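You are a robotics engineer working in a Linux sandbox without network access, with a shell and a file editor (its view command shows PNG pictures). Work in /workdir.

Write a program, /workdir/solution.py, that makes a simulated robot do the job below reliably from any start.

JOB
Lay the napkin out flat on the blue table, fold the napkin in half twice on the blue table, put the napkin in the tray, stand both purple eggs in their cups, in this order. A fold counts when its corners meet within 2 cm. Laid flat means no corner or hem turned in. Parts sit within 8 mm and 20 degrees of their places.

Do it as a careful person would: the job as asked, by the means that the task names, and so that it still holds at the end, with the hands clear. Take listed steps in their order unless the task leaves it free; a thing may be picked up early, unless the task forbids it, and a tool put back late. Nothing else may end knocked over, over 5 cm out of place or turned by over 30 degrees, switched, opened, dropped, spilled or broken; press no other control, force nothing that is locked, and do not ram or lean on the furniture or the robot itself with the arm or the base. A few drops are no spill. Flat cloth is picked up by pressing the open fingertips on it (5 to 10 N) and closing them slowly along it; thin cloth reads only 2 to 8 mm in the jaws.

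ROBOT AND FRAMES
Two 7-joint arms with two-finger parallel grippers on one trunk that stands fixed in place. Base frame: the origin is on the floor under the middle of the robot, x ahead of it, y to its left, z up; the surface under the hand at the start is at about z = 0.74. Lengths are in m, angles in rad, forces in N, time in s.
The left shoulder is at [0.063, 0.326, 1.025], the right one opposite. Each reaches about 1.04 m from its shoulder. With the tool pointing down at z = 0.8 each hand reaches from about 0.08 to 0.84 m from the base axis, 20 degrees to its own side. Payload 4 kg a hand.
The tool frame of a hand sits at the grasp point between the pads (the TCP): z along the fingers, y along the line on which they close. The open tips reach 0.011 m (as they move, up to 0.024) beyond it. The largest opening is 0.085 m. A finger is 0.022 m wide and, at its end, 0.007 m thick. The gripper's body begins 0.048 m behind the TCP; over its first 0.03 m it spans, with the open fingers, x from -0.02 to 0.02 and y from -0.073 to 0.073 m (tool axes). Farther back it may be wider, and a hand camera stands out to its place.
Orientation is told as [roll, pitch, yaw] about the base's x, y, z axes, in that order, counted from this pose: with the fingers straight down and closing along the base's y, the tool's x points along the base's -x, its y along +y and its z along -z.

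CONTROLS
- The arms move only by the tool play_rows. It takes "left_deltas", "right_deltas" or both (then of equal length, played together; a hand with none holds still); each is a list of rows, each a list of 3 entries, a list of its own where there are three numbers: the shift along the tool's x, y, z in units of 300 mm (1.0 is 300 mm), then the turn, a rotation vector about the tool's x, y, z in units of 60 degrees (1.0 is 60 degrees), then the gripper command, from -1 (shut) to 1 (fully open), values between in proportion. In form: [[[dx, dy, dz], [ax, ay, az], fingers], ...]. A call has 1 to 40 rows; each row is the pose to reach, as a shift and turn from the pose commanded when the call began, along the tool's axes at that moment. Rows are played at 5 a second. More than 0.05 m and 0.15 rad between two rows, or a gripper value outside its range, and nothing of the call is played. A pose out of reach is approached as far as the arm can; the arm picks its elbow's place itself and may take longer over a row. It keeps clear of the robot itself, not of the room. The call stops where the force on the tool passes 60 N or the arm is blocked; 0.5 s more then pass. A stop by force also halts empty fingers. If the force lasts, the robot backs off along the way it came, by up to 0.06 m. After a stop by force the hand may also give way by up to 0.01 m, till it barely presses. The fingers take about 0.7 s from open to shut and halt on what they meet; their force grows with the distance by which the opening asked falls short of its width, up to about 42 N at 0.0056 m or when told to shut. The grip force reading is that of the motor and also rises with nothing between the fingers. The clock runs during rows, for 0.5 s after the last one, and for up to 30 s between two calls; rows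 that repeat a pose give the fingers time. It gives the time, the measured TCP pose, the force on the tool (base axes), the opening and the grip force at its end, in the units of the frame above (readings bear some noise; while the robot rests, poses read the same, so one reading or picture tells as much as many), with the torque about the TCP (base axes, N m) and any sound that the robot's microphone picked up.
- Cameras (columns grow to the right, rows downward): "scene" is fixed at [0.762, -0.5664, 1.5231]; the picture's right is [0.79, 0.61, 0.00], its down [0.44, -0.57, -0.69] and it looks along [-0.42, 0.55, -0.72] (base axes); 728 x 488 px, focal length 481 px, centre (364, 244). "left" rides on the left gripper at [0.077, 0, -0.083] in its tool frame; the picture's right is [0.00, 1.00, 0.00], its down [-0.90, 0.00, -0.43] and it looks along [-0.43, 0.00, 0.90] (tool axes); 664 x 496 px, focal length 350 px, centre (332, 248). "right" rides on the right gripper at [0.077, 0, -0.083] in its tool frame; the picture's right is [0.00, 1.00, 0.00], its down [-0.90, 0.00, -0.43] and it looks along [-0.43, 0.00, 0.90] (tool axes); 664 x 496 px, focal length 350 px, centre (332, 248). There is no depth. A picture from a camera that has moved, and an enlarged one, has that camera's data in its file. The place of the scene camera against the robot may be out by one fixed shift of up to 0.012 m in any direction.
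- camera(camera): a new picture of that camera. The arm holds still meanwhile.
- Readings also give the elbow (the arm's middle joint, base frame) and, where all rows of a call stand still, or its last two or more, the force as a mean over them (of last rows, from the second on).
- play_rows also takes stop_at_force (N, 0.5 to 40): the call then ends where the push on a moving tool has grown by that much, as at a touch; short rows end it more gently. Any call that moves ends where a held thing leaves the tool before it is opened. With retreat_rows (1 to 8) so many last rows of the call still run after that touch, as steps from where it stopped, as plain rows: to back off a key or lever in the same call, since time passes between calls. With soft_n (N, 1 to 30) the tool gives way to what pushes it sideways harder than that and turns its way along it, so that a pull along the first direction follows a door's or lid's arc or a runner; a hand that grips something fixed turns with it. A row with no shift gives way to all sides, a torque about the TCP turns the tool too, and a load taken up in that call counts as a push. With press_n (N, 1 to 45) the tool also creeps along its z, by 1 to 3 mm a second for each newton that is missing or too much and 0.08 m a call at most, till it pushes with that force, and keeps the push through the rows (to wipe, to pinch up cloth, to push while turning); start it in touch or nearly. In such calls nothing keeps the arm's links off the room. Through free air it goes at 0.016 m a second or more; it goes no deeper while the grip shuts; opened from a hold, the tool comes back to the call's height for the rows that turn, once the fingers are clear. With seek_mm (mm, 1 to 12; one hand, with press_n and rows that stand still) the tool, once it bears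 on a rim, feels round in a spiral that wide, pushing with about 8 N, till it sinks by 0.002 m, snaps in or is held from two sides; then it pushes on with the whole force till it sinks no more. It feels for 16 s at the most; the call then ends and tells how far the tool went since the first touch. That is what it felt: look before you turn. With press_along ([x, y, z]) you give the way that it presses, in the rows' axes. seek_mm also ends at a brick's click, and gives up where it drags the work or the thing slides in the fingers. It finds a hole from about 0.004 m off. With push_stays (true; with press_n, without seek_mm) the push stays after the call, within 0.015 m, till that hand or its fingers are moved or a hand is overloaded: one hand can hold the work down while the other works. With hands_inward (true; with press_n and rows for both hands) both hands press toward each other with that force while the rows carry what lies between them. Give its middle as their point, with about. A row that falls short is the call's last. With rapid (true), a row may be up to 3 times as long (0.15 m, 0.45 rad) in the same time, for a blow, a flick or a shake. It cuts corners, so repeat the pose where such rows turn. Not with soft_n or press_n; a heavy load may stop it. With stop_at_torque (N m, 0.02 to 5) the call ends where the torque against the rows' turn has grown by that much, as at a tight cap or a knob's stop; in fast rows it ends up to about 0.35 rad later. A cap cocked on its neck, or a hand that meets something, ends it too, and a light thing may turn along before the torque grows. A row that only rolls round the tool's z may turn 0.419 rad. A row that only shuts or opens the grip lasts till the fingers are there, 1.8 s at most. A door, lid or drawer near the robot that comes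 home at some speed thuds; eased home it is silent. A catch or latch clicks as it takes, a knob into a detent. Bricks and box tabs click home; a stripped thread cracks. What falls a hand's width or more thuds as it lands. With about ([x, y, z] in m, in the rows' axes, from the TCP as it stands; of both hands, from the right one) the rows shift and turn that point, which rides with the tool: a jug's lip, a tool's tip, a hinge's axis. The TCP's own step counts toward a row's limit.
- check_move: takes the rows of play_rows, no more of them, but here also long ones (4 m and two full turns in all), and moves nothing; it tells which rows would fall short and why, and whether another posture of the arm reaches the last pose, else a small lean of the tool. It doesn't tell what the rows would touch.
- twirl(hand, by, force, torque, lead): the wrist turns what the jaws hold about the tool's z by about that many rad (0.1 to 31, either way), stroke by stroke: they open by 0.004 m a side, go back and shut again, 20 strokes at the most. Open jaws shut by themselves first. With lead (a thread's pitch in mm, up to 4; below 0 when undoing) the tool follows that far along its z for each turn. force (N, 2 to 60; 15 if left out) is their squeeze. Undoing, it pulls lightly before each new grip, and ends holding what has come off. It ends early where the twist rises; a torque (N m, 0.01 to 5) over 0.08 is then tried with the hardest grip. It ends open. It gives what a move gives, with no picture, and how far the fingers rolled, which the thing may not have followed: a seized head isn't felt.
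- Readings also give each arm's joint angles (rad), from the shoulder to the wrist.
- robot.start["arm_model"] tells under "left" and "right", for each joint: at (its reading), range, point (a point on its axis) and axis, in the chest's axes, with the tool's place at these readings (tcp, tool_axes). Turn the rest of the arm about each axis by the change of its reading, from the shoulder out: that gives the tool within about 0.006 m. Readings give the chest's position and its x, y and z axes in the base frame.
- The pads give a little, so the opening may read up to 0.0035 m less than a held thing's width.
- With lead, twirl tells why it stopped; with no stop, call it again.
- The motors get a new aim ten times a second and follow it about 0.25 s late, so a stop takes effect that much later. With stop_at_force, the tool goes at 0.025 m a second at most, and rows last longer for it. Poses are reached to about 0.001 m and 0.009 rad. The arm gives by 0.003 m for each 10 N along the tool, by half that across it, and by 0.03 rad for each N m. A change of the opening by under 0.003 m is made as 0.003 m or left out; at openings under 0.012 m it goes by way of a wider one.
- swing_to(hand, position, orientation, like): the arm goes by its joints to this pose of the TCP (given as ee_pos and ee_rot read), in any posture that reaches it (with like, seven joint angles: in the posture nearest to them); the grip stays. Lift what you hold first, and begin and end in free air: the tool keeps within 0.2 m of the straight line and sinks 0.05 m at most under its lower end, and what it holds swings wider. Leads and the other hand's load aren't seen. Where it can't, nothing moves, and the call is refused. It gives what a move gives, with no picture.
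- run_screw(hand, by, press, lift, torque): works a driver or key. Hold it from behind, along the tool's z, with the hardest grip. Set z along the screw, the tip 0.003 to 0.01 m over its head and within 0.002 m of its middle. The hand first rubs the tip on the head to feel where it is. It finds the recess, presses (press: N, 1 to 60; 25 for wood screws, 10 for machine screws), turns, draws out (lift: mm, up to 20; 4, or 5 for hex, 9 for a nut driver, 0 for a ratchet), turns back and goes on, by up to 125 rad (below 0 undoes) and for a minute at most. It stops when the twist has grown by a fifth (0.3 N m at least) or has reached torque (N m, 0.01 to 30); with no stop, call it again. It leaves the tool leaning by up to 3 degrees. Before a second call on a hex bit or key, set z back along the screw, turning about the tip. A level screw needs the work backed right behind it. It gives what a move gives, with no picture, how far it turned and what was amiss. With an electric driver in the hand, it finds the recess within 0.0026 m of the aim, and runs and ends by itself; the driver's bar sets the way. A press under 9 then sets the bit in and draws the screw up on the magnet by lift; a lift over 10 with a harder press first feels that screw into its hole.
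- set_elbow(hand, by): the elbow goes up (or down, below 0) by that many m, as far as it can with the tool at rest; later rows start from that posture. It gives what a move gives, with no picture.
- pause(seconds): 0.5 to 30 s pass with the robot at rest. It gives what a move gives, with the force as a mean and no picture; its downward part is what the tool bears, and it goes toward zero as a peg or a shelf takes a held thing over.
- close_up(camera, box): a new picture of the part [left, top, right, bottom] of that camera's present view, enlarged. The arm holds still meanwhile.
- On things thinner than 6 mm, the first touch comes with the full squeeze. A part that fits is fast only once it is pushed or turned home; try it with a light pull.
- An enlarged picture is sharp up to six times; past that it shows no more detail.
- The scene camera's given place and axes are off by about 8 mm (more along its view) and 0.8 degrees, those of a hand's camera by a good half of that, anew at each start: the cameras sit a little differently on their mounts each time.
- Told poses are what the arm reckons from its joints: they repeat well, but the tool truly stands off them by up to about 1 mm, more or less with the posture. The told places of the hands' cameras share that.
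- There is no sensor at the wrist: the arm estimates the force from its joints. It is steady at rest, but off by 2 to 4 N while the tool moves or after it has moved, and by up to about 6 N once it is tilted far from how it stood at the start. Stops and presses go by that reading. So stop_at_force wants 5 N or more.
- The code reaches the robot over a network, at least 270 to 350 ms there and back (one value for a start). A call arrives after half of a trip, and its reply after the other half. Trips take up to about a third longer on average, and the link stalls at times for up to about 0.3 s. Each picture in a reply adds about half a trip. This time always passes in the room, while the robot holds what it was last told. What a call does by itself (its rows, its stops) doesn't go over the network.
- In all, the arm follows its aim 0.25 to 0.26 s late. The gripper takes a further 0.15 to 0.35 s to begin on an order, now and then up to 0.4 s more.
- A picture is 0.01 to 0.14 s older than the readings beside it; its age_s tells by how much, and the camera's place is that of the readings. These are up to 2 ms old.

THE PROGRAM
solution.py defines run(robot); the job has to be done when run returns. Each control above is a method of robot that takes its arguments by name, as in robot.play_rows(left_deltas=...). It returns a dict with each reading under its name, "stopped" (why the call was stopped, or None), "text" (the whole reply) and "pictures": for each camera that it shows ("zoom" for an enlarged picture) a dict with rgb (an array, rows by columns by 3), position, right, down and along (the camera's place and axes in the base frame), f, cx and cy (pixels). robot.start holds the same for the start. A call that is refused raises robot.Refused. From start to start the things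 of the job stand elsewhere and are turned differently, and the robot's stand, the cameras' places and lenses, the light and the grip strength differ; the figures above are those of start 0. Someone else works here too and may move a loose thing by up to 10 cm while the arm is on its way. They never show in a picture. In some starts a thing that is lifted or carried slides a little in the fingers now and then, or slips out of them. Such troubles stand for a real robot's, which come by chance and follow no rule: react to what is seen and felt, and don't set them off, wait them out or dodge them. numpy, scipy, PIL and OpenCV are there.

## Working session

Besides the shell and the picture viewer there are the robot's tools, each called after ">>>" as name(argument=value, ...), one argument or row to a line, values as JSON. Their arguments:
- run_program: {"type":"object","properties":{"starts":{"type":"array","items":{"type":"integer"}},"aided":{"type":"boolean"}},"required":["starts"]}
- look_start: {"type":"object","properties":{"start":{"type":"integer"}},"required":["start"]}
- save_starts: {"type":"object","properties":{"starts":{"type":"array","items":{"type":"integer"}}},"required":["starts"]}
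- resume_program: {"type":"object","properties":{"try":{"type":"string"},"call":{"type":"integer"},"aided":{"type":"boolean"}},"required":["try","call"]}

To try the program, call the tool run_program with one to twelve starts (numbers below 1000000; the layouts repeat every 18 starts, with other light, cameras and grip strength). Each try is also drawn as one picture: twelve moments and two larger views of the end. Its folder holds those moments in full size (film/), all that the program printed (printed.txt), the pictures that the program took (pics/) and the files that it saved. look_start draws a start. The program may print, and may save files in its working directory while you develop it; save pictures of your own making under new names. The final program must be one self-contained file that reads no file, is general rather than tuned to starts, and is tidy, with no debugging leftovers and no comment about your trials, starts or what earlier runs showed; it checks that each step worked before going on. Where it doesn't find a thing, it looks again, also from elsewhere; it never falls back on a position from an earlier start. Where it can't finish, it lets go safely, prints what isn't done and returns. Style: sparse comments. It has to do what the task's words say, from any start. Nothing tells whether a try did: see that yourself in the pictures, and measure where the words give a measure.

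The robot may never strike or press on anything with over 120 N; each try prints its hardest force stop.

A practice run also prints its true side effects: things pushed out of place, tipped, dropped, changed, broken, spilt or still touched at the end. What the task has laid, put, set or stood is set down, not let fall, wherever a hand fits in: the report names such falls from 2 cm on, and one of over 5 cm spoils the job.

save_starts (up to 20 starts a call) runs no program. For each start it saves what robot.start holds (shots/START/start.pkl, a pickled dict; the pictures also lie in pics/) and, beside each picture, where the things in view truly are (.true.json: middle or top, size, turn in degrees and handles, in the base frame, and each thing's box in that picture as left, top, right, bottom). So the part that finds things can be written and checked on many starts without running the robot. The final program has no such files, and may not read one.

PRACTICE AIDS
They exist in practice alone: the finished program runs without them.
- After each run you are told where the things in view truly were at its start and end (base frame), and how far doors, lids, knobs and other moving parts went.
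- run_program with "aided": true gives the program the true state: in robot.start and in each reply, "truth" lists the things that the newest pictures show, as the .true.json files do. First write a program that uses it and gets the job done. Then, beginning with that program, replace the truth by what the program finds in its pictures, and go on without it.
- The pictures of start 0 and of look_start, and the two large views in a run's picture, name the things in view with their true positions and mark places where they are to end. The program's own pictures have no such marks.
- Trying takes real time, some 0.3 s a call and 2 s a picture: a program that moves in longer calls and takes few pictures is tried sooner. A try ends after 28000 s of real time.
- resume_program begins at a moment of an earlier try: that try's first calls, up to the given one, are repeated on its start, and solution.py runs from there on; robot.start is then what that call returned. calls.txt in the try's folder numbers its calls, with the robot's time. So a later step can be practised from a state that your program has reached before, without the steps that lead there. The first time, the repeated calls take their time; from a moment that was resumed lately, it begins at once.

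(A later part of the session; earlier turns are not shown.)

```bash
cd /workdir/dev; wc -l *.py *.sh; cat build.sh; cat core.py
```

```text
   113 base.py
   266 core.py
    12 crop.py
    14 cy.py
    55 dbg.py
    32 dv.py
    29 e1.py
    57 e10.py
    63 e11.py
    15 e12.py
    50 e13.py
    42 e14.py
    47 e15.py
    49 e16.py
    69 e17.py
    24 e18.py
    38 e19.py
    40 e2.py
    22 e20.py
    88 e3.py
    24 e4.py
   110 e5.py
    37 e6.py
   126 e7.py
    41 e8.py
    32 e9.py
    72 egg.py
    16 ids.py
   389 job.py
   110 job2.py
   292 job_021.py
   251 job_old.py
    10 m1.py
    16 m2.py
     6 m3.py
    32 mock.py
    14 mont.py
     2 stack.py
    21 t1.py
    13 t2.py
    19 t3.py
    15 t4.py
    11 t5.py
    14 t6.py
    25 t7.py
    21 t8.py
    16 t9.py
     8 tail.py
    26 tops.py
    14 util.py
   242 vis.py
    96 vis0.py
    17 x.py
     2 build.sh
     2 el.sh
     4 lg.sh
  3271 total
#!/bin/bash
cd /workdir/dev; cat core.py vis.py egg.py job.py job2.py ids.py dbg.py $1 > ../solution.py; python -m pyflakes ../solution.py 2>/dev/null; python -c "import ast;ast.parse(open('../solution.py').read())"
import itertools
import math
from collections import namedtuple

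import cv2
import numpy as np
from scipy import ndimage, optimize
from scipy.spatial.transform import Rotation as Rot

PI = math.pi
HANDS = ("left", "right")
TABLE = 0.74
TIP = 0.024
OPEN = 0.085
SHOULDER = {"left": np.array([0.06, 0.33, 1.025]), "right": np.array([0.06, -0.33, 1.025])}
WRIST = 0.335
NEAR, REACH = 0.33, 0.705
UPPER_ARM, FOREARM = 0.42, 0.314
YAWS = {"left": (0.3, 5.4), "right": (0.9, 6.0)}
POSTURE = {"left": [0.0, 0.45, -0.5, 1.45, 0.2, 1.35, -0.4], "right": [-0.1, 0.45, -0.5, 1.45, 0.2, 1.35, -0.4]}
FLIP = np.diag([-1.0, 1.0, -1.0])
UP = np.array([0.0, 0.0, 1.0])
EYE = np.array([0.077, 0.0, -0.083 - TIP])
GAZE = np.array([-0.18, 0.0, 0.984])
ZOOM = [125, 0, 539, 310]
FINGERS = [0.24, 0.27, 0.47, 0.95], [0.5, 0.09, 0.09, 0.4]
SIDE = 0.354
CHECK = SIDE / 24
TRAY = (0.33, 0.25)
RIM = 0.76
CUP_TOP, CUP_R, CUP_GAP = 0.775, 0.0225, 0.068
EGG_R, EGG_L, EGG_POINT = 0.0212, 0.0276, 0.0022
SEAT = 0.7905
WAYS = np.array([[math.cos(a), math.sin(a)] for a in np.arange(32) * PI / 16])


DUMP, TAG = [], [""]  #D
def log(*a):  #D
    with open("log.txt", "a") as f:  #D
        print(*[np.round(x, 4).tolist() if isinstance(x, (np.ndarray, float)) else x for x in a], file=f)  #D


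def unit(v):
    return np.asarray(v, float) / max(np.linalg.norm(v), 1e-9)


def dist(a, b):
    return float(np.linalg.norm(np.asarray(a) - b))


def v3(xy, z=0.0):
    return np.array([xy[0], xy[1], z], float)


def heading(a):
    return np.array([math.cos(a), math.sin(a)])


def angle(v):
    return math.atan2(v[1], v[0])


def perp(v):
    return np.array([-v[1], v[0]])


def cross(a, b):
    return a[..., 0] * b[..., 1] - a[..., 1] * b[..., 0]


def wrap(a, period=2 * PI):
    return (a + period / 2) % period - period / 2


class Pose(namedtuple("Pose", "tip yaw lean width")):
    """Place of the shut fingertips, unwrapped yaw, lean (toward the wrist, in rad) and opening."""

    @property
    def rot(self):
        return Rot.from_rotvec(v3(perp(self.lean))).as_matrix() @ Rot.from_rotvec(UP * self.yaw).as_matrix() @ FLIP

    @property
    def tcp(self):
        return self.tip - TIP * self.rot[:, 2]

    @property
    def wrist(self):
        return self.tip - WRIST * self.rot[:, 2]

    def but(self, **kw):
        return self._replace(**kw)

    def moved(self, d):
        return self._replace(tip=self.tip + d)

    def back(self, d):
        return self.moved(-d * self.rot[:, 2])


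def pose(tip, yaw, width, lean=(0, 0)):
    return Pose(np.array(tip, float), float(yaw), np.array(lean, float), float(width))


def pose_of(tip, rot, width):
    R = rot @ FLIP
    lean = unit(R[:2, 2]) * math.acos(min(R[2, 2], 1))
    return pose(tip, angle((Rot.from_rotvec(-v3(perp(lean))).as_matrix() @ R)[:, 0]), width, lean)


def fit_yaw(hand, tip, yaw, turn=0.0, period=PI):
    """Of the equal yaws, the one that leaves the wrist most room for the turn to come."""
    mid = angle(np.asarray(tip)[:2] - SHOULDER[hand][:2]) + sum(YAWS[hand]) / 2 - turn / 2
    return mid + wrap(yaw - mid, period)


def in_reach(hand, p, way=None):
    """The pose, leaned toward the shoulder (or along a given way) as far as the reach demands."""
    to = unit((SHOULDER[hand] - p.tip)[:2])
    way = to if way is None else way * np.sign(way @ to)
    for a in np.arange(0, 1.2, 0.01):
        q = p.but(lean=p.lean + a * way)
        if dist(q.wrist, SHOULDER[hand]) < REACH:
            return q
    return None


def reachable(hand, p):
    return in_reach(hand, p) or p


def grounded(p):
    """The pose shifted so that the low edge of the leaning fingertips meets the aim."""
    tilt = np.linalg.norm(p.lean)
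    return p.moved(v3(-0.008 * unit(p.lean) * min(1, tilt / 0.15), 0.011 * math.sin(tilt)))


def aimed(hand, target, far, yaw=None, lean=(0, 0)):
    """A pose that has the target in the clear part of the hand's picture, that far from the camera."""
    to, a = unit((SHOULDER[hand] - target)[:2]), 0
    for _ in range(50):
        p = pose(target, fit_yaw(hand, target, PI, 0, 2 * PI) if yaw is None else yaw, OPEN, lean + a * to)
        p = p.moved(-p.rot @ (EYE + far * GAZE))
        reach = dist(p.wrist, SHOULDER[hand])
        if NEAR < reach < REACH:
            break
        a += 0.02 * np.sign(reach - 0.5)
    return p


def between(a, b, step=0.045, rows=1):
    """Rows from the poses a to the poses b, each a dict by hand."""
    need = max(max((dist(a[h].tip, b[h].tip) + TIP * dist(a[h].lean, b[h].lean)) / step,
                   math.hypot(a[h].yaw - b[h].yaw, dist(a[h].lean, b[h].lean)) / 0.13) for h in b)
    n = max(rows, math.ceil(need))
    return [{h: Pose(*(u + (v - u) * k / n for u, v in zip(a[h], b[h]))) for h in b} for k in range(1, n + 1)]


class Arms:
    def __init__(self, robot):
        self.robot, self.reply = robot, robot.start
        if "left_ee_pos" not in self.reply:  #D
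            self.reply = robot.pause(seconds=0.5)  #D
        self.at, self.mount = {}, {h: np.zeros(6) for h in HANDS}
        for h in HANDS:
            w = self.width(h)
            j7 = self.reply[h + "_joint angles"][6]
            self.at[h] = pose([0, 0, 0], PI - j7 if h == "left" else PI + j7, 0 if w < 0.012 else min(w, OPEN))
            self.at[h] = self.measured(h)

    def width(self, hand):
        return self.reply[hand + "_gripper_width"]

    def force(self, hand):
        return np.array(self.reply.get(hand + "_mean force", self.reply[hand + "_wrist_force"]))

    def measured(self, hand):
        old, rot = self.at[hand], Rot.from_euler("xyz", self.reply[hand + "_ee_rot"]).as_matrix() @ FLIP
        p = pose_of(self.reply[hand + "_ee_pos"] + TIP * rot[:, 2], rot, old.width)
        return p.but(yaw=old.yaw + wrap(p.yaw - old.yaw))

    def deltas(self, rows):
        out = {}
        for h in rows[0]:
            R, p = self.at[h].rot, self.at[h].tcp
            out[h + "_deltas"] = [[(R.T @ (r[h].tcp - p) / 0.3).tolist(),
                                   (Rot.from_matrix(R.T @ r[h].rot).as_rotvec() / (PI / 3)).tolist(),
                                   float(np.clip(2 * r[h].width / OPEN - 1, -1, 1))] for r in rows]
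        return out

    def play(self, rows, **kw):
        """Plays the rows; tells whether the hands arrived."""
        while rows:
            n = next((i for i, r in enumerate(rows[:40]) if any(abs(r[h].yaw - self.at[h].yaw) > 2.2 for h in r)), 40)
            part, rows = rows[:n], rows[n:]
            self.reply = self.robot.play_rows(**self.deltas(part), **kw)
            for ln in self.reply["text"].split("\n"):  #D
                if not ln.startswith(("time", "left_", "right_", "chest", "left joints", "right joints", "stops so far")):  #D
                    log("   !", self.reply["time"], ln[:200])  #D
            short = bool(self.reply["stopped"]) or "out of reach" in self.reply["text"]
            for h, p in part[-1].items():
                self.at[h] = p
                real = self.measured(h)
                if short or "press_n" in kw or dist(real.tip, p.tip) > 0.008:
                    self.at[h] = real
            if self.reply["stopped"] or any(dist(self.at[h].tip, p.tip) > 0.015 for h, p in part[-1].items()) and short:
                return False
            if rows:
                rows = between(self.at, rows[0]) + rows[1:]
        return True

    def route(self, *legs):
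        """Rows through the legs, each a dict of poses by hand, or that with a step and a least number of rows."""
        rows, now = [], self.at
        for leg in legs:
            goal, *pace = leg if isinstance(leg, tuple) else (leg,)
            rows += between(now, goal, *pace)
            now = goal
        return rows

    def go(self, *legs, **kw):
        return self.play(self.route(*legs), **kw)

    def way_to(self, goals, height):
        """Legs up, across and down to the goals."""
        up = {h: reachable(h, self.at[h].but(tip=v3(self.at[h].tip, max(self.at[h].tip[2], height)))) for h in goals}
        over = {h: reachable(h, p.but(tip=v3(p.tip, max(p.tip[2], height)))) for h, p in goals.items()}
        return [leg for leg, end in ((up, self.at), (over, goals)) if any(dist(leg[h].tip, end[h].tip) > 1e-6 for h in goals)] + [goals]

    def travel(self, goals, *then, height=0.85):
        return self.go(*self.way_to(goals, height), *then)

    def can(self, *legs):
        rows = self.route(*legs)
        text = self.robot.check_move(**self.deltas(rows[::-math.ceil(len(rows) / 40)][::-1]))["text"]
        log("  can", text[:200])  #D
        return "every row is in reach" in text

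    def shot(self, hand):
        self.seen = self.robot.close_up(camera=hand, box=ZOOM)
        pic = dict(self.seen["pictures"]["zoom"], open=self.width(hand) > 0.08)
        DUMP.append(dict(hand=hand, time=self.reply["time"], mount=self.mount[hand], truth=self.seen.get("truth"), open=pic["open"], tag=TAG[0]))  #D
        return corrected(pic, self.mount[hand])

    def straighten(self, hand):
        """Brings an arm that has wandered into an odd posture back into the usual one."""
        joints = self.reply[hand + "_joint angles"]
        log("  joints", hand, joints, self.reply[hand + "_elbow"])  #D
        if joints[5] < 0 or joints[1] > 1.1 or abs(joints[4]) > 1.5:
            p = self.at[hand]
            self.travel({hand: pose([0.45, p.tip[1], 1.02], fit_yaw(hand, [0.45, p.tip[1]], PI, 0, 2 * PI), OPEN)}, height=0.95)
            self.swing(hand, self.at[hand])

    def swing(self, hand, p):
        rpy = Rot.from_matrix(p.rot @ FLIP).as_euler("xyz")
        try:
            self.reply = self.robot.swing_to(hand=hand, position=p.tcp.tolist(), orientation=rpy.tolist(), like=POSTURE[hand])
        except self.robot.Refused as e:
            log("refused", hand, str(e))  #D
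            return self.go({hand: p})
        self.at[hand] = p.but(width=self.at[hand].width)
        self.at[hand] = self.measured(hand)
        log("swing", hand, self.reply["time"], self.reply[hand + "_joint angles"], self.reply["stopped"])  #D


def nap(reply):  #D
    return next((t for t in reply.get("truth", []) if t["name"] == "napkin"), None)  #D
```

```bash
cd /workdir/dev; cat vis.py
```

```text
def project(pic, pts):
    d = np.asarray(pts, float) - pic["position"]
    w = np.maximum(d @ pic["along"], 1e-6)
    return np.stack([d @ pic["right"] / w * pic["f"] + pic["cx"] - 0.5,
                     d @ pic["down"] / w * pic["f"] + pic["cy"] - 0.5], -1)


def onto(pic, uv, z):
    u, v = (np.asarray(uv, float) + 0.5 - [pic["cx"], pic["cy"]]).T / pic["f"]
    ray = np.multiply.outer(u, pic["right"]) + np.multiply.outer(v, pic["down"]) + pic["along"]
    return pic["position"][:2] + ray[..., :2] * (z - pic["position"][2]) / ray[..., 2:]


def corrected(pic, mount):
    told = np.stack([pic["right"], pic["down"], pic["along"]], 1)
    right, down, along = (told @ Rot.from_rotvec(mount[:3]).as_matrix()).T
    return dict(pic, position=pic["position"] + told @ mount[3:], right=right, down=down, along=along)


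class Plan:
    """A hand camera's picture laid onto a level plane; rows run along x, columns along y."""

    def __init__(self, pic, lo, hi, z, res=0.001):
        self.lo, self.res = np.array(lo, float), res
        self.grid = np.stack(np.meshgrid(np.arange(lo[0], hi[0], res), np.arange(lo[1], hi[1], res), indexing="ij"), -1)
        u, v = project(pic, np.insert(self.grid, 2, z, -1)).astype(np.float32).transpose(2, 0, 1)
        self.rgb = cv2.remap(pic["rgb"], u, v, cv2.INTER_LINEAR).astype(np.float32)
        rows, cols = pic["rgb"].shape[:2]
        fingers = np.interp(abs(u - pic["cx"]) / pic["f"], *FINGERS) if pic.get("open", True) else 0.05
        self.seen = (u > 0) & (v > 0) & (u < cols - 1) & (v < rows - 1) & ((v - pic["cy"]) / pic["f"] < fingers)
        r, _, b = cv2.GaussianBlur(self.rgb, (0, 0), 0.7).transpose(2, 0, 1)
        self.warm = (r - b) / (r + b + 8)

    def xy(self, rc):
        return self.lo + np.asarray(rc, float) * self.res

    def at(self, img, xy):
        rc = ((np.asarray(xy) - self.lo) / self.res).astype(np.float32).reshape(1, -1, 2)
        return cv2.remap(img.astype(np.float32), rc[..., 1], rc[..., 0], cv2.INTER_LINEAR).reshape(np.shape(xy)[:-1])

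    def disc(self, across):
        n = int(across / self.res) | 1
        return cv2.getStructuringElement(cv2.MORPH_ELLIPSE, (n, n))

    def opened(self, mask, across):
        return cv2.morphologyEx(mask.astype(np.uint8), cv2.MORPH_OPEN, self.disc(across)) > 0

    def blobs(self, mask, least):
        n, labels, stats, _ = cv2.connectedComponentsWithStats(mask.astype(np.uint8))
        return [labels == i for i in sorted(range(1, n), key=lambda i: -stats[i, 4]) if stats[i, 4] * self.res ** 2 > least]


def find_tray(pic):
    """Middle of the tray and the direction of its long side."""
    plan = Plan(pic, (0.1, -0.6), (0.9, 0.3), RIM, 0.002)
    wood = plan.seen & (plan.warm > 0.15) & (plan.rgb[..., 0] > plan.rgb[..., 1])
    for blob in plan.blobs(plan.opened(wood, 0.03), 0.04):
        box = cv2.boxPoints(cv2.minAreaRect(plan.grid[blob].astype(np.float32))).astype(float)
        short, long = sorted((box[1] - box[0], box[2] - box[1]), key=np.linalg.norm)
        if dist([np.linalg.norm(long), np.linalg.norm(short)], TRAY) < 0.03:
            return box.mean(0), unit(long) * np.sign(long[0])
    return None


def find_rims(pic, near, within):
    """Middles of what look like cups' rims, the plainest first."""
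    plan = Plan(pic, near - within - 0.07, near + within + 0.07, CUP_TOP)
    blue = np.log(cv2.GaussianBlur(plan.rgb[..., 2], (0, 0), 0.8) + 10)

    def ring(way, r):
        return np.roll(blue, tuple(np.rint(-way * r / plan.res).astype(int)), (0, 1))

    def exact(middle):
        radii = CUP_R + np.arange(-0.003, 0.003, 0.0001)
        ridge = sum(w * plan.at(blue, middle + WAYS[:, None] * (radii + d)[:, None]) for w, d in ((2, 0), (-1, 0.003), (-1, -0.003)))
        rim = middle + WAYS * radii[ridge.argmax(1), None]
        return optimize.least_squares(lambda c: np.linalg.norm(rim - c[:2], axis=1) - c[2], [*middle, CUP_R],
                                      loss="soft_l1", f_scale=0.0003).x[:2]

    score = sum(np.clip(ring(w, CUP_R) - np.maximum(ring(w, CUP_R - 0.004), ring(w, CUP_R + 0.004)), -0.05, 0.1) for w in WAYS) / 32
    score[cv2.erode(plan.seen.astype(np.uint8), plan.disc(0.056), borderValue=0) == 0] = 0
    peaks = np.argwhere((score == ndimage.maximum_filter(score, 15)) & (score > 0.015))
    return [exact(plan.xy(p)) for p in sorted(peaks, key=lambda p: -score[tuple(p)])[:6]]


def find_cups(pic, near, within, eggs=()):
    """Middles of the two cups, the left one first; a cup may be hidden under one of the eggs."""
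    places = find_rims(pic, near, within) + [egg[:2] for egg in eggs]
    pairs = (np.array([p, q]) for i, p in enumerate(places) for q in places[:i] if abs(dist(p, q) - CUP_GAP) < 0.006)
    return next((pair[np.argsort(-pair[:, 1])] for pair in pairs), None)


def calibrate(views):
    """Mount errors of the hand cameras from views (hand, picture, the cups in it); also the cups and the misfit."""
    pixels = [project(pic, np.insert(cups, 2, CUP_TOP, 1)) for _, pic, cups in views]

    def misfit(x):
        mount, cups = dict(zip(HANDS, x[:12].reshape(2, 6))), x[12:].reshape(2, 2)
        off = [onto(corrected(pic, mount[h]), uv, CUP_TOP) - cups for (h, pic, _), uv in zip(views, pixels)]
        return np.concatenate([np.ravel([(d.mean(0) / 0.001, (d[0] - d[1]) / 0.0004) for d in off]),
                               x[:12] / np.tile([0.015] * 3 + [0.008] * 3, 2)])

    fit = optimize.least_squares(misfit, np.r_[np.zeros(12), views[-1][2].ravel()], loss="soft_l1", x_scale=0.01)
    return dict(zip(HANDS, fit.x[:12].reshape(2, 6))), fit.x[12:].reshape(2, 2), abs(fit.fun[:-12]).max()


def fit_line(pts):
    middle = pts.mean(0)
    _, s, axes = np.linalg.svd(pts - middle, full_matrices=False)
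    return middle, axes[0], s[1] / math.sqrt(len(pts))


Corner = namedtuple("Corner", "p a b kind match")


class Cloth:
    """The napkin's outline in a plan, anticlockwise, a point to the millimetre."""

    def __init__(self, plan, mask, known):
        self.plan, self.mask = plan, mask
        self.area = mask.sum() * plan.res ** 2
        self.middle = plan.grid[mask].mean(0)
        line = max(cv2.findContours(mask.astype(np.uint8), cv2.RETR_EXTERNAL, cv2.CHAIN_APPROX_NONE)[0], key=len)
        line = ndimage.gaussian_filter1d(plan.xy(line[:, 0, ::-1]), 1.0, axis=0, mode="wrap")
        line = np.vstack([line, line[:1]])
        run = np.r_[0, np.cumsum(np.linalg.norm(np.diff(line, axis=0), axis=1))]
        line = np.stack([np.interp(np.arange(0, run[-1], 0.001), run, k) for k in line.T], -1)
        self.line = line if cross(line, np.roll(line, -1, 0)).sum() > 0 else line[::-1]
        self.true = plan.at(cv2.erode(known.astype(np.uint8), plan.disc(0.008), borderValue=0), self.line) > 0.99
        self.whole = self.true.mean() > 0.995

    def index(self, p):
        return int(np.linalg.norm(self.line - p, axis=1).argmin())

    def gap(self, p):
        return dist(self.line[self.index(p)], p)

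    def edge(self, p):
        """The place on the outline nearest to p, and the way inward from it."""
        part = self.line.take(self.index(p) + np.arange(-13, 14), axis=0, mode="wrap")
        return part.mean(0), perp(unit(part[-8:].mean(0) - part[:8].mean(0)))

    def weave(self, p, a, b, n):
        """How well n by n checks start at this corner, and how many of its two hem stripes are yellow."""
        g = (np.arange(3 * n) + 0.5) / 3
        best = (-1, 0)
        for scale in (0.92, 1.0, 1.1):
            v = self.plan.at(self.plan.warm, p + scale * CHECK * (g[:, None, None] * a + g[:, None] * b))
            for i, j in ((0, 0), (0, 1), (1, 0), (1, 1)):
                model = np.array([0, 0.33, 1])[((g.astype(int) + i) % 2)[:, None] + (g.astype(int) + j) % 2]
                best = max(best, (float(unit((v - v.mean()).ravel()) @ unit((model - model.mean()).ravel())), i + j))
        return best

    def points(self):
        """The outline's pointed places, the likeliest true corners first."""
        c, n = self.line, len(self.line)
        a, b = np.roll(c, -14, 0) - c, np.roll(c, 14, 0) - c
        turn = np.arctan2(cross(a, b), (a * b).sum(1)) % (2 * PI)
        found = []
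        for i in np.flatnonzero((turn == ndimage.minimum_filter1d(turn, 21, mode="wrap")) & (turn < 2.3)):
            sides = [(i + s * np.arange(3, 26)) % n for s in (1, -1)]
            (m, a, bend_a), (k, b, bend_b) = (fit_line(c[s]) for s in sides)
            a, b = a * np.sign(a @ (m - c[i])), b * np.sign(b @ (k - c[i]))
            if cross(a, b) > 0.5 and self.true[sides].all():
                p = m + a * cross(k - m, b) / cross(a, b)
                (small, kind), (large, same) = self.weave(p, a, b, 2), self.weave(p, a, b, 3)
                self.raw = getattr(self, "raw", []) + [(p, kind, small, large * (kind == same), a @ b, max(bend_a, bend_b), dist(p, c[i]))]  #D
                faults = 0.6 * max(abs(a @ b) - 0.2, 0) + 200 * max(bend_a, bend_b, 0.0006) - 0.12 + 60 * max(dist(p, c[i]) - 0.003, 0)
                found.append(Corner(p, a, b, kind, 0.7 * small + 0.3 * large * (kind == same) - faults))
        return sorted(found, key=lambda k: -k.match)

    def frame(self):
        """The four corners of the outline's straight sides, anticlockwise."""
        box = cv2.boxPoints(cv2.minAreaRect(self.line.astype(np.float32))).astype(float)
        box = box if cross(box[1] - box[0], box[2] - box[1]) > 0 else box[::-1]
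        sides = []
        for p, q in zip(box, np.roll(box, -1, 0)):
            along, depth = (self.line - p) @ unit(q - p), (self.line - p) @ perp(unit(q - p))
            sides.append(fit_line(self.line[(along > 0.03) & (along < dist(p, q) - 0.03) & (depth < 0.05)])[:2])
        return np.array([m + a * cross(k - m, b) / cross(a, b) for (m, a), (k, b) in zip(sides, sides[-1:] + sides)])

    def flat(self, share, side, blunt, dent):
        """Whether it shows that share of a square, with no shorter side, no blunter corner and no deeper dent."""
        if not self.whole or self.area < share * SIDE ** 2:
            return False
        frame = self.frame()
        sides = np.roll(frame, -1, 0) - frame
        within = np.min([(self.line - p) @ perp(unit(s)) for p, s in zip(frame, sides)], 0)
        log("  square", float(self.area / SIDE ** 2), float(np.linalg.norm(sides, axis=1).min()), [round(1000 * self.gap(p)) for p in frame], float(within.max()))  #D
        return np.linalg.norm(sides, axis=1).min() > side and max(map(self.gap, frame)) < blunt and within.max() < dent


def find_cloth(plan, known, near=None):
    """The checked cloth among the warm-coloured patches of the known part of the plan."""
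    known = known & plan.seen
    if known.mean() < 0.1:
        return None
    table = np.percentile(plan.warm[known], 10)
    checks = abs(plan.warm - cv2.blur(plan.warm, plan.disc(0.03).shape)) > 0.08
    yellow = (plan.rgb[..., 1] > 1.4 * plan.rgb[..., 2]) & (plan.rgb[..., 0] > plan.rgb[..., 1])
    blobs = plan.blobs(plan.opened(known & (plan.warm > table + 0.17), 0.003), 0.001)
    blobs = [b for b in blobs if checks[b].mean() > 0.2 and yellow[b].mean() > 0.08]
    if near is not None:
        blobs.sort(key=lambda b: np.linalg.norm(plan.grid[b] - near, axis=1).min())
    return Cloth(plan, ndimage.binary_fill_holes(blobs[0]), known) if blobs else None


Egg = namedtuple("Egg", "middle axis")


def find_eggs(pic):
    """For each egg its rough middle, and its outline as the normals of planes that touch it."""
    r, g, b = cv2.GaussianBlur(pic["rgb"].astype(np.float32), (0, 0), 1.0).transpose(2, 0, 1)
    purple = cv2.morphologyEx((np.minimum(r, b) > 1.1 * g + 2).astype(np.uint8), cv2.MORPH_OPEN, np.ones((5, 5)))
    for line in cv2.findContours(purple, cv2.RETR_EXTERNAL, cv2.CHAIN_APPROX_NONE)[0]:
        extent = ((line[:, 0] + 0.5 - [pic["cx"], pic["cy"]]) @ WAYS.T).max(0) + 0.3
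        normals = np.c_[WAYS, -extent / pic["f"]] @ np.array([pic["right"], pic["down"], pic["along"]])
        normals /= np.linalg.norm(normals, axis=1, keepdims=True)
        ray = np.linalg.lstsq(normals, np.full(len(WAYS), -0.023), rcond=None)[0]
        scale = (CUP_TOP - pic["position"][2]) / ray[2]
        if 0.7 < scale < 1.35:
            yield pic["position"] + ray * scale, normals[normals[:, 2] > -0.25]


def fit_egg(views, near):
    """The egg, its axis toward the pointed end, that fits the views (camera's place, outline); None if none does."""
    if len(views) < 2:
        return None
    normals, offsets = np.vstack([n for _, n in views]), np.concatenate([n @ (eye - near) for eye, n in views])

    def misfit(x):
        u = normals @ unit(x[3:])
        bulge = np.sqrt(EGG_R ** 2 * (1 - u * u) + (EGG_L * u) ** 2) - EGG_POINT * u * (1 - u * u)
        return np.r_[normals @ x[:3] + 1000 * (bulge - offsets), np.linalg.norm(x[3:]) - 1]

    fits = [optimize.least_squares(misfit, [0, 0, 0, *axis], loss="soft_l1", f_scale=0.3) for axis in (UP, *map(v3, WAYS[::8]))]
    best = min(fits, key=lambda fit: fit.cost)
    axis = unit(best.x[3:])
    log("  fit", len(views), near + best.x[:3] / 1000, axis, float(np.median(abs(best.fun))))  #D
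    return Egg(near + best.x[:3] / 1000, -axis if axis[2] < -0.8 else axis) if np.median(abs(best.fun)) < 1 else None
```

```bash
cd /workdir/dev; cat job.py
```

```text
class GiveUp(Exception):
    pass


Grip = namedtuple("Grip", "pose inward turn")
Hold = namedtuple("Hold", "p inward corner slant")
SIGN = {"left": 1, "right": -1}
OTHER = {"left": "right", "right": "left"}
CLOTH_Z = TABLE + 0.001
HELD = 0.0008
BITE = (-0.006, 0.037)
INSET = 0.03
SLANT = 1.0


def on_table(hand, p):
    """The pose within reach, leaning if it can so that both fingertips stay level."""
    level = in_reach(hand, p, heading(p.yaw))
    return grounded(level if level and np.linalg.norm(level.lean) < 0.8 else reachable(hand, p))


def awkward(p):
    """How ill the pose suits a pinch: by its lean, by uneven fingertips and by a low camera."""
    return (2 * max(np.linalg.norm(p.lean) - 0.3, 0) + 30 * max(abs(p.rot[2, 1]) - 0.07, 0)
            + 200 * max(0.05 - (p.rot @ EYE)[2], 0))


def grip_at(hand, point, inward, bite=BITE, then=None):
    """A pinch with the fingers that far inward of the point, and room in the wrist to face another way then."""
    tip = v3(point + inward * np.mean(bite), CLOTH_Z)
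    turn = 0 if then is None else np.clip(wrap(angle(then) - angle(inward)), -1.7, 1.7)
    p = on_table(hand, pose(tip, fit_yaw(hand, tip, angle(inward) - PI / 2, turn), bite[1] - bite[0]))
    return Grip(p.but(lean=p.lean - 0.04 * inward * (sum(bite) > 0)), inward, turn)


def room(poses):
    """The gap between the two hands, each taken as a few balls."""
    balls = [[(p.back(d).tip, r) for d, r in ((0.03, 0.035), (0.1, 0.055), (0.17, 0.05), (0.25, 0.06), (0.33, 0.07))]
             + [(p.tip + p.rot @ EYE, 0.04)] for p in poses.values()]
    return min(dist(p, q) - r - s for p, r in balls[0] for q, s in balls[1]) if len(balls) == 2 else 1


def outward(hand, hold, way):
    """Which way the held edge faces once the napkin is laid."""
    return heading(hold.slant) * (way, SIGN[hand])


def spread_grips(holds, way):
    return {h: grip_at(h, k.p, k.inward, then=-outward(h, k, way)) for h, k in holds.items()}


def hem_stretches(cloth):
    """Stretches of the outline, anticlockwise, that may be one hem: worth, length, and the holds at either end."""
    line, n = cloth.line, len(cloth.line)
    hull = cv2.convexHull(line.astype(np.float32))
    dents = np.array([cv2.pointPolygonTest(hull, p, True) for p in line.tolist()])

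    def smooth(i, run):
        return -40 * dents.take(i + np.arange(run), mode="wrap").max()

    def plain(i):
        return [Hold(*cloth.edge(line[i % n]), None, 0)]

    def by(k, lead, side):
        across = unit(lead + side)
        return [Hold(*cloth.edge(k.p + INSET * lead), k.p, 0), Hold(*cloth.edge(k.p + INSET * side), k.p, PI / 2),
                Hold(k.p + INSET * across, across, k.p, PI / 4)]

    corners = [k for k in cloth.points() if k.match > 0.6]
    for k in corners:
        i = cloth.index(k.p)
        yield 1.5 + smooth(i, 270), 0.23, by(k, k.a, k.b), plain(i + 270)
        yield 1.5 + smooth(i - 270, 270), 0.23, plain(i - 270), by(k, k.b, k.a)
        for m in corners:
            run = (cloth.index(m.p) - i) % n
            if abs(k.kind - m.kind) == 1 or 320 < run < 1100 * dist(k.p, m.p) < 400:
                yield 3 if 250 < run < 420 else 1.5, SIDE - 2 * INSET, by(k, k.a, k.b), by(m, m.b, m.a)
    if cloth.whole and cloth.area > 0.8 * SIDE ** 2:
        frame = cloth.frame()
        for p, q in zip(frame, np.roll(frame, -1, 0)):
            ends = [[Hold(*cloth.edge(r), None, 0)] for r in (p + INSET * unit(q - p), q - INSET * unit(q - p))]
            yield 2.9 - 20 * (cloth.gap(p) + cloth.gap(q)), min(dist(ends[0][0].p, ends[1][0].p), SIDE - 2 * INSET), *ends
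    for i in range(0, n, 40):
        yield smooth(i, 240), 0.22, plain(i), plain(i + 240)


def best_holds(cloth, spent, clear):
    """Where the hands should take the napkin, how far apart to draw them, and whether to lay it along x or against it."""
    options = []
    for worth, span, firsts, seconds in hem_stretches(cloth):
        for first, second, way in itertools.product(firsts, seconds, (1, -1)):
            holds = dict(zip(HANDS, (second, first)[::way]))
            chord, (dx, dy) = dist(first.p, second.p), holds["left"].p - holds["right"].p
            if dy < (0.03 if dx < 0 else 0.1) or not all(cloth.true[cloth.index(k.p)] and clear(k.p) for k in holds.values()):
                continue
            poses = {h: g.pose for h, g in spread_grips(holds, way).items()}
            score = worth + 4 * chord - abs(dx) - 0.5 * (bool(first.slant) + bool(second.slant)) - sum(map(awkward, poses.values()))
            score -= 0.8 * sum(dist(holds["left"].p, p) + dist(holds["right"].p, q) < 0.1 for p, q in spent)
            if room(poses) > 0.01:
                options.append((score, holds, max(span - 0.005, min(chord, 0.26)) - 0.018 * (bool(first.slant) + bool(second.slant)), way))
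    return max(options, key=lambda option: option[0])[1:] if options else None


class Job:
    def __init__(self, robot):
        self.arms = Arms(robot)

    # Looking

    def survey(self):
        """Finds the tray and the cups, and from the cups how the hand cameras really sit."""
        A = self.arms
        first = A.robot.start["pictures"]["right"]
        A.swing("right", pose([0.45, -0.28, 1.02], PI, OPEN))
        A.swing("left", pose([0.45, 0.26, 1.02], PI, OPEN))
        for aim in ((0.48, -0.18), (0.58, -0.18), (0.38, -0.18), (0.48, -0.35), (0.48, 0.0)):
            A.travel({"right": aimed("right", v3(aim, RIM), 0.68, lean=(-0.3, 0))})
            wide = A.shot("right")
            tray = find_tray(wide)
            cups = tray and find_cups(wide, tray[0], 0.15)
            if cups is not None:
                break
        else:
            raise GiveUp("the tray with the cups was not found")
        for _ in range(3):
            views = []
            for hand in ("right", "left"):
                if hand == "left":
                    A.travel({"right": pose([0.4, cups[0, 1] - 0.4, 1.0], PI - 0.5, OPEN)})
                straight = angle(cups[0] - SHOULDER[hand][:2]) + PI
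                for far, turn, aside in ((0.45, 0, 0.13), (0.45, 0, -0.13), (0.4, 1.2, 0), (0.2, 1.2, 0), (0.2, -1.2, 0), (0.4, -1.2, 0)):
                    yaw = straight + turn
                    A.travel({hand: aimed(hand, v3(cups.mean(0) + aside * perp(heading(yaw)), CUP_TOP), far, yaw)})
                    pic = A.shot(hand)
                    seen = find_cups(pic, cups.mean(0), 0.04)
                    log("cups", hand, far, seen)  #D
                    if seen is not None:
                        views.append((hand, pic, seen))
            A.travel({"left": pose([0.45, cups[0, 1] + 0.4, 1.05], PI, OPEN)})
            if all(sum(v[0] == h for v in views) >= 4 for h in HANDS):
                mount, cups, misfit = calibrate(views)
                log("calib", A.reply["time"], mount["left"], mount["right"], cups, float(misfit))  #D
                if misfit < 5:
                    break
        else:
            raise GiveUp("the hand cameras could not be checked on the cups")
        A.mount, self.cups = mount, cups
        self.tray, self.tray_way = find_tray(corrected(wide, mount["right"])) or tray
        log("tray", self.tray, self.tray_way)  #D
        self.edge = self.tray[0] - 0.195
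        self.site = np.array([max(self.edge + 0.04, 0.31) + SIDE / 2, self.tray[1] + 0.37])

    def over_tray(self, xy, margin):
        off = xy - self.tray
        return (abs(off @ self.tray_way) < TRAY[0] / 2 + margin) & (abs(off @ perp(self.tray_way)) < TRAY[1] / 2 + margin)

    def cloth_in(self, pic, lo, hi, near=None):
        plan = Plan(pic, lo, hi, CLOTH_Z)
        x, y = plan.grid.transpose(2, 0, 1)
        return find_cloth(plan, ~self.over_tray(plan.grid, 0.02) & (x > self.edge + 0.005) & (y < self.tray[1] + 0.735), near)

    def rest(self, hand):
        y = self.site[1] + (0.35 if hand == "left" else -0.42)
        return pose([0.42, y, 1.0], fit_yaw(hand, [0.42, y], PI, 0, 2 * PI), OPEN)

    def overview(self, aim=None, hand="left", busy=False):
        """The whole napkin from above; with busy, the other hand stays where it is."""
        A = self.arms
        aim, cloth = self.site if aim is None else aim, None
        for elsewhere in ((0.15, 0), (0, 0.2), (0, -0.2), (-0.1, 0)):
            goals = {hand: aimed(hand, v3(aim, TABLE), 0.66, lean=(-0.3, 0))}
            A.travel(goals if busy else {**goals, OTHER[hand]: self.rest(OTHER[hand])})
            cloth = self.cloth_in(A.shot(hand), aim - 0.35, aim + 0.35)
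            report("overview", A, cloth)  #D
            if cloth and (cloth.whole or busy or dist(cloth.middle, aim) < 0.03):
                break
            aim = cloth.middle if cloth else self.site + elsewhere
        if not cloth:
            raise GiveUp("the napkin was not found")
        return cloth

    def close_looks(self, grips, points):
        """The napkin round each point, seen from just over the grip there."""
        A = self.arms
        views = {h: aimed(h, v3(p, TABLE), 0.21, grips[h].pose.yaw, grips[h].pose.lean) for h, p in points.items()}
        if room(views) < 0.01:
            views = {h: g.pose.back(0.12).but(width=OPEN) for h, g in grips.items()}
        A.travel(views)
        return {h: self.cloth_in(A.shot(h), p - 0.09, p + 0.09, p) for h, p in points.items()}

    def confirmed(self, holds, grips):
        """The holds as they look from close by, or None if the napkin is no longer there."""
        fresh = {}
        for h, cloth in self.close_looks(grips, {h: k.p + 0.01 * k.inward for h, k in holds.items()}).items():
            k = holds[h]
            if not cloth or cloth.gap(k.p if k.corner is None else k.corner) > 0.025:
                return None
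            same = [c.p - k.corner for c in cloth.points() if k.corner is not None and dist(c.p, k.corner) < 0.02 and c.match > 0.6]
            p = k.p + sum(same[:1])
            fresh[h] = k._replace(p=p if k.slant else cloth.edge(p)[0])
        return fresh

    # Handling cloth

    def pinch(self, grips, tries, thick=(HELD, 0.02)):
        """Presses the open fingertips down and shuts them; tells whether all hold cloth.

        Each try says how much deeper the inner finger goes, and how far the outer one does the closing alone."""
        A = self.arms
        todo = grips
        for k, (deeper, sweep) in enumerate(tries):
            poses = {h: g.pose.moved(v3(g.inward) * deeper / 2).but(width=g.pose.width + deeper) for h, g in todo.items()}
            if k:
                self.stroke({h: -tries[k - 1][1] * g.inward for h, g in todo.items()}, max(p.width for p in poses.values()))
            if not A.travel({h: p.back(0.04) for h, p in poses.items()}, ({h: p.back(0.005) for h, p in poses.items()}, 0.03), height=0.78):
                return False
            now = dict(A.at)
            A.play([{h: now[h].but(width=now[h].width * f).moved(v3(g.inward) * sweep * now[h].width / 2 * (1 - f)) for h, g in todo.items()}
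                    for f in (1, 1, 1, 1, 1, 0.87, 0.74, 0.61, 0.48, 0.35, 0, 0, 0)], press_n=7)
            log("  pinch", A.reply["time"], [(h, np.round(A.at[h].lean, 2).tolist(), round(A.at[h].yaw, 2), A.width(h)) for h in todo])  #D
            todo = {h: g for h, g in grips.items() if not thick[0] < A.width(h) < thick[1]}
            if not todo:
                break
        return self.holding(grips)

    def holding(self, hands=HANDS):
        return all(HELD < self.arms.width(h) < 0.02 for h in hands)

    def carry(self, *legs, **kw):
        """Goes through the legs, also after one hand has lost the cloth; tells whether all hands still hold it."""
        A = self.arms
        hands = list(legs[0][0])
        rows = A.route(*legs)
        for _ in range(4):
            if A.play(rows, **kw) or "left the tool" not in (A.reply["stopped"] or ""):
                break
            log("  lost", [A.width(h) for h in hands])  #D
            if all(A.width(h) < HELD for h in hands):
                break
            i = min(range(len(rows)), key=lambda i: dist(rows[i][hands[0]].tip, A.at[hands[0]].tip))
            rows = between(A.at, rows[i]) + rows[i + 1:]
        return not A.reply["stopped"] and self.holding(hands)

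    def let_go(self, hands=HANDS, width=0.05):
        A = self.arms
        if any(A.at[h].tip[2] > 0.78 and self.holding([h]) for h in hands):
            A.go(({h: reachable(h, A.at[h].but(tip=v3(A.at[h].tip, 0.765))) for h in hands}, 0.025))
        now = {h: A.at[h].but(width=max(width, A.at[h].width)) for h in hands}
        A.play([now] * 3 + between(now, {h: p.back(0.06) for h, p in now.items()}, 0.025))

    def stroke(self, ways, width=OPEN):
        """Presses the shut fingers down and opens them: one stays, the other strokes the cloth the given way."""
        now = dict(self.arms.at)
        self.arms.play([{h: now[h].but(width=width * f).moved(v3(way) * width / 2 * f) for h, way in ways.items()}
                        for f in [0] * 4 + list(np.linspace(0.15, 1, 9)) + [1]], press_n=6)

    # Laying flat

    def spread(self, holds, grips, span, way):
        """Hangs the napkin from both hands and lays it down, trailing, along x or against it."""
        A = self.arms
        end = self.site[0] + way * (SIDE / 2 - BITE[1])

        def at(back, z):
            row = {h: pose([end - way * back, self.site[1] + SIGN[h] * span / 2, z], g.pose.yaw + g.turn, 0) for h, g in grips.items()}
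            return {h: on_table(h, p) if z < 0.8 else reachable(h, p) for h, p in row.items()}

        while room(at(0.25, 1.13)) < 0.01:
            span += 0.01
        top = at(0.39, 1.085)
        lift = [({h: reachable(h, A.at[h].moved(0.06 * UP)) for h in HANDS}, 0.02), (at(0.25, 1.13), 0.04), (top, 0.02), (top, 1, 5)]
        lay = [(at(0.37, 1.07), 0.025), (at(0.27, 1.035), 0.025), (at(0.025, 0.765), 0.025), (at(0, TABLE + 0.004), 0.012)]
        held = self.carry(*lift, *lay)
        if held:
            self.stroke({h: outward(h, k, way) for h, k in holds.items()}, 0.06)
        log("  laid", A.reply["time"], way, span, held)  #D

    def press_corners(self, cloth):
        """Pats each corner down, from within."""
        A = self.arms
        frame = cloth.frame()
        first = min(range(4), key=lambda i: frame[i] @ (1, -1))
        for pair in ((first, first + 1), (first - 1, first - 2)):
            corners = {h: frame[i % 4] for h, i in zip(HANDS, pair)}

            def at(within, z):
                return {h: on_table(h, pose(v3(p + unit(cloth.middle - p) * within, TABLE + z), fit_yaw(h, p, angle(cloth.middle - p) + PI / 2), 0))
                        for h, p in corners.items()}

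            A.travel(at(0.065, 0.03), (at(0.045, 0.007), 0.012), (at(0.016, 0.004), 0.008), height=0.79)
            A.play([dict(A.at)] * 5, press_n=6)
            A.go({h: A.at[h].back(0.05) for h in HANDS})

    def flatten(self):
        """Gives the four corners of the napkin once it lies flat."""
        A = self.arms
        aim, spent = self.site + (0.06, 0), []
        for _ in range(9):
            cloth = self.overview(aim)
            aim = None
            if cloth.flat(0.93, 0.325, 0.014, 0.018):
                self.press_corners(cloth)
                TAG[0] = "pressed"  #D
                cloth = self.overview()
                if cloth.flat(0.965, 0.338, 0.0105, 0.012):
                    return cloth.frame()
            choice = best_holds(cloth, spent, lambda p: not self.over_tray(p, 0.03))
            if not choice:
                raise GiveUp("no hold")
            holds, span, way = choice
            TAG[0] = f"w{way}"  #D
            log("CYCLE", TAG[0], span, *[x for k in holds.values() for x in (k.p, "-CDS"[(k.corner is not None) + round(k.slant / (PI / 4))])])  #D
            spent.append([k.p for k in holds.values()])
            holds = self.confirmed(holds, spread_grips(holds, way))
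            if holds:
                grips = spread_grips(holds, way)
                if self.pinch(grips, [(0, 1), (0.02, 0), (0.035, 0)]):
                    self.spread(holds, grips, span, way)
                    spent = [[A.at[h].tip[:2] for h in HANDS]]
                self.let_go()
        raise GiveUp("the napkin would not lie flat")

    # Folding

    def fold_once(self, square):
        """Lifts the napkin by its middle line, so that it hangs doubled, and lays it down aslant."""
        A = self.arms
        left = max(range(4), key=lambda i: square[i][1] + square[i - 1][1])
        grips = {}
        for h, i in (("left", left), ("right", left - 2)):
            hem, along = (square[i] + square[i - 1]) / 2, unit(square[i] - square[i - 1])
            grips[h] = grip_at(h, hem + 0.018 * perp(along), along, (-0.025, 0.025), heading(angle(along) + SLANT))
        if not self.pinch(grips, [(0, 0), (0.006, 0)], (HELD, 0.005)):
            return self.let_go()
        ends = [A.at[h].tip[:2] for h in HANDS]
        start, span, first = np.mean(ends, 0), dist(*ends) - 0.002, angle(ends[0] - ends[1])
        turn = PI / 2 + SLANT - first
        goal = self.site + (0.02, -0.02) - heading(SLANT) * SIDE / 4

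        def at(middle, z, part=1.0):
            row = {h: pose(v3(middle + SIGN[h] * span / 2 * heading(first + turn * part), TABLE + z), g.pose.yaw + turn * part, 0) for h, g in grips.items()}
            return {h: grounded(reachable(h, p)) for h, p in row.items()}

        def ahead(d, z):
            return at(goal + heading(SLANT) * d, z)

        over = goal + heading(SLANT) * (0.23 if VAR["glance"] else 0.2)
        lift = [(at(start, 0.19, 0), 0.025), *[(at(start + (over - start) * t, 0.19, t), 0.025) for t in (0.25, 0.5, 0.75, 1)], (at(over, 0.19), 1, 5)]
        glance = [(ahead(0.22, 0.165), 0.018), (ahead(0.15, 0.135), 0.018)] * VAR["glance"]
        self.carry(*lift, *glance, (ahead(0.03, 0.025), 0.018), (ahead(0, 0.01), 0.012))
        self.let_go(width=0.025)

    def fold_twice(self, cloth):
        """Turns the far end of the doubled napkin over onto its near end."""
        A = self.arms
        f = cloth.frame()
        i = min(range(4), key=lambda i: (f[i] + f[i - 1]) @ (-1, 1) + 10 * (dist(f[i], f[i - 1]) > 0.25))
        ends, goals = {"left": f[i], "right": f[i - 1]}, {"left": f[i - 3], "right": f[i - 2]}
        along = unit(goals["left"] - ends["left"])
        across = -perp(along)
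        inset = {"left": VAR["inset"], "right": 0.016}
        lean = {"left": 0.05 + 3 * (VAR["inset"] - 0.017), "right": 0.33 + 3 * (VAR["inset"] - 0.017)}
        REF[:] = goals["left"], along, across  #D
        corners("start", A)  #D

        def at(h, p, z, width=0.0, tilt=0.0):
            tip = v3(p - SIGN[h] * across * inset[h], TABLE + z)
            q = grounded(reachable(h, pose(tip, fit_yaw(h, p, angle(across) + PI, 0, 2 * PI), width, SIGN[h] * across * lean[h])))
            return q.but(lean=q.lean - along * tilt)

        def over(t, z):
            shift = 0.006 * across - 2 * 0.037 * along
            return {h: at(h, ends[h] + along * 0.038 + (goals[h] - ends[h] + shift) * t, z) for h in HANDS}

        grips = {h: Grip(at(h, ends[h] + along * 0.0165, 0.001, 0.043, 0.05), along, 0) for h in HANDS}
        if not self.pinch(grips, [(0, 1), (0.004, 1)], (0.0022, 0.006)):
            return self.let_go()
        arc = [(over(t, z), 0.025) for t, z in ((0.08, 0.04), (0.25, 0.09), (0.5, 0.11), (0.75, 0.085), (0.9, 0.045))]
        self.carry(*arc, (over(1, 0.01), 0.015))
        corners("carried", A, True)  #D
        A.play([{h: A.at[h].but(width=OPEN) for h in HANDS}] * 3)
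        corners("opened", A, True)  #D
        down = {h: at(h, goals[h] - along * 0.06, 0.004, tilt=0.03) for h in HANDS}
        A.go(({h: A.at[h].moved(0.035 * UP) for h in HANDS}, 0.02), ({h: p.moved(0.04 * UP) for h, p in down.items()}, 0.02, 5), (down, 0.015))
        self.stroke({h: along for h in HANDS})
        self.let_go()
        corners("swept", A, True)  #D
```

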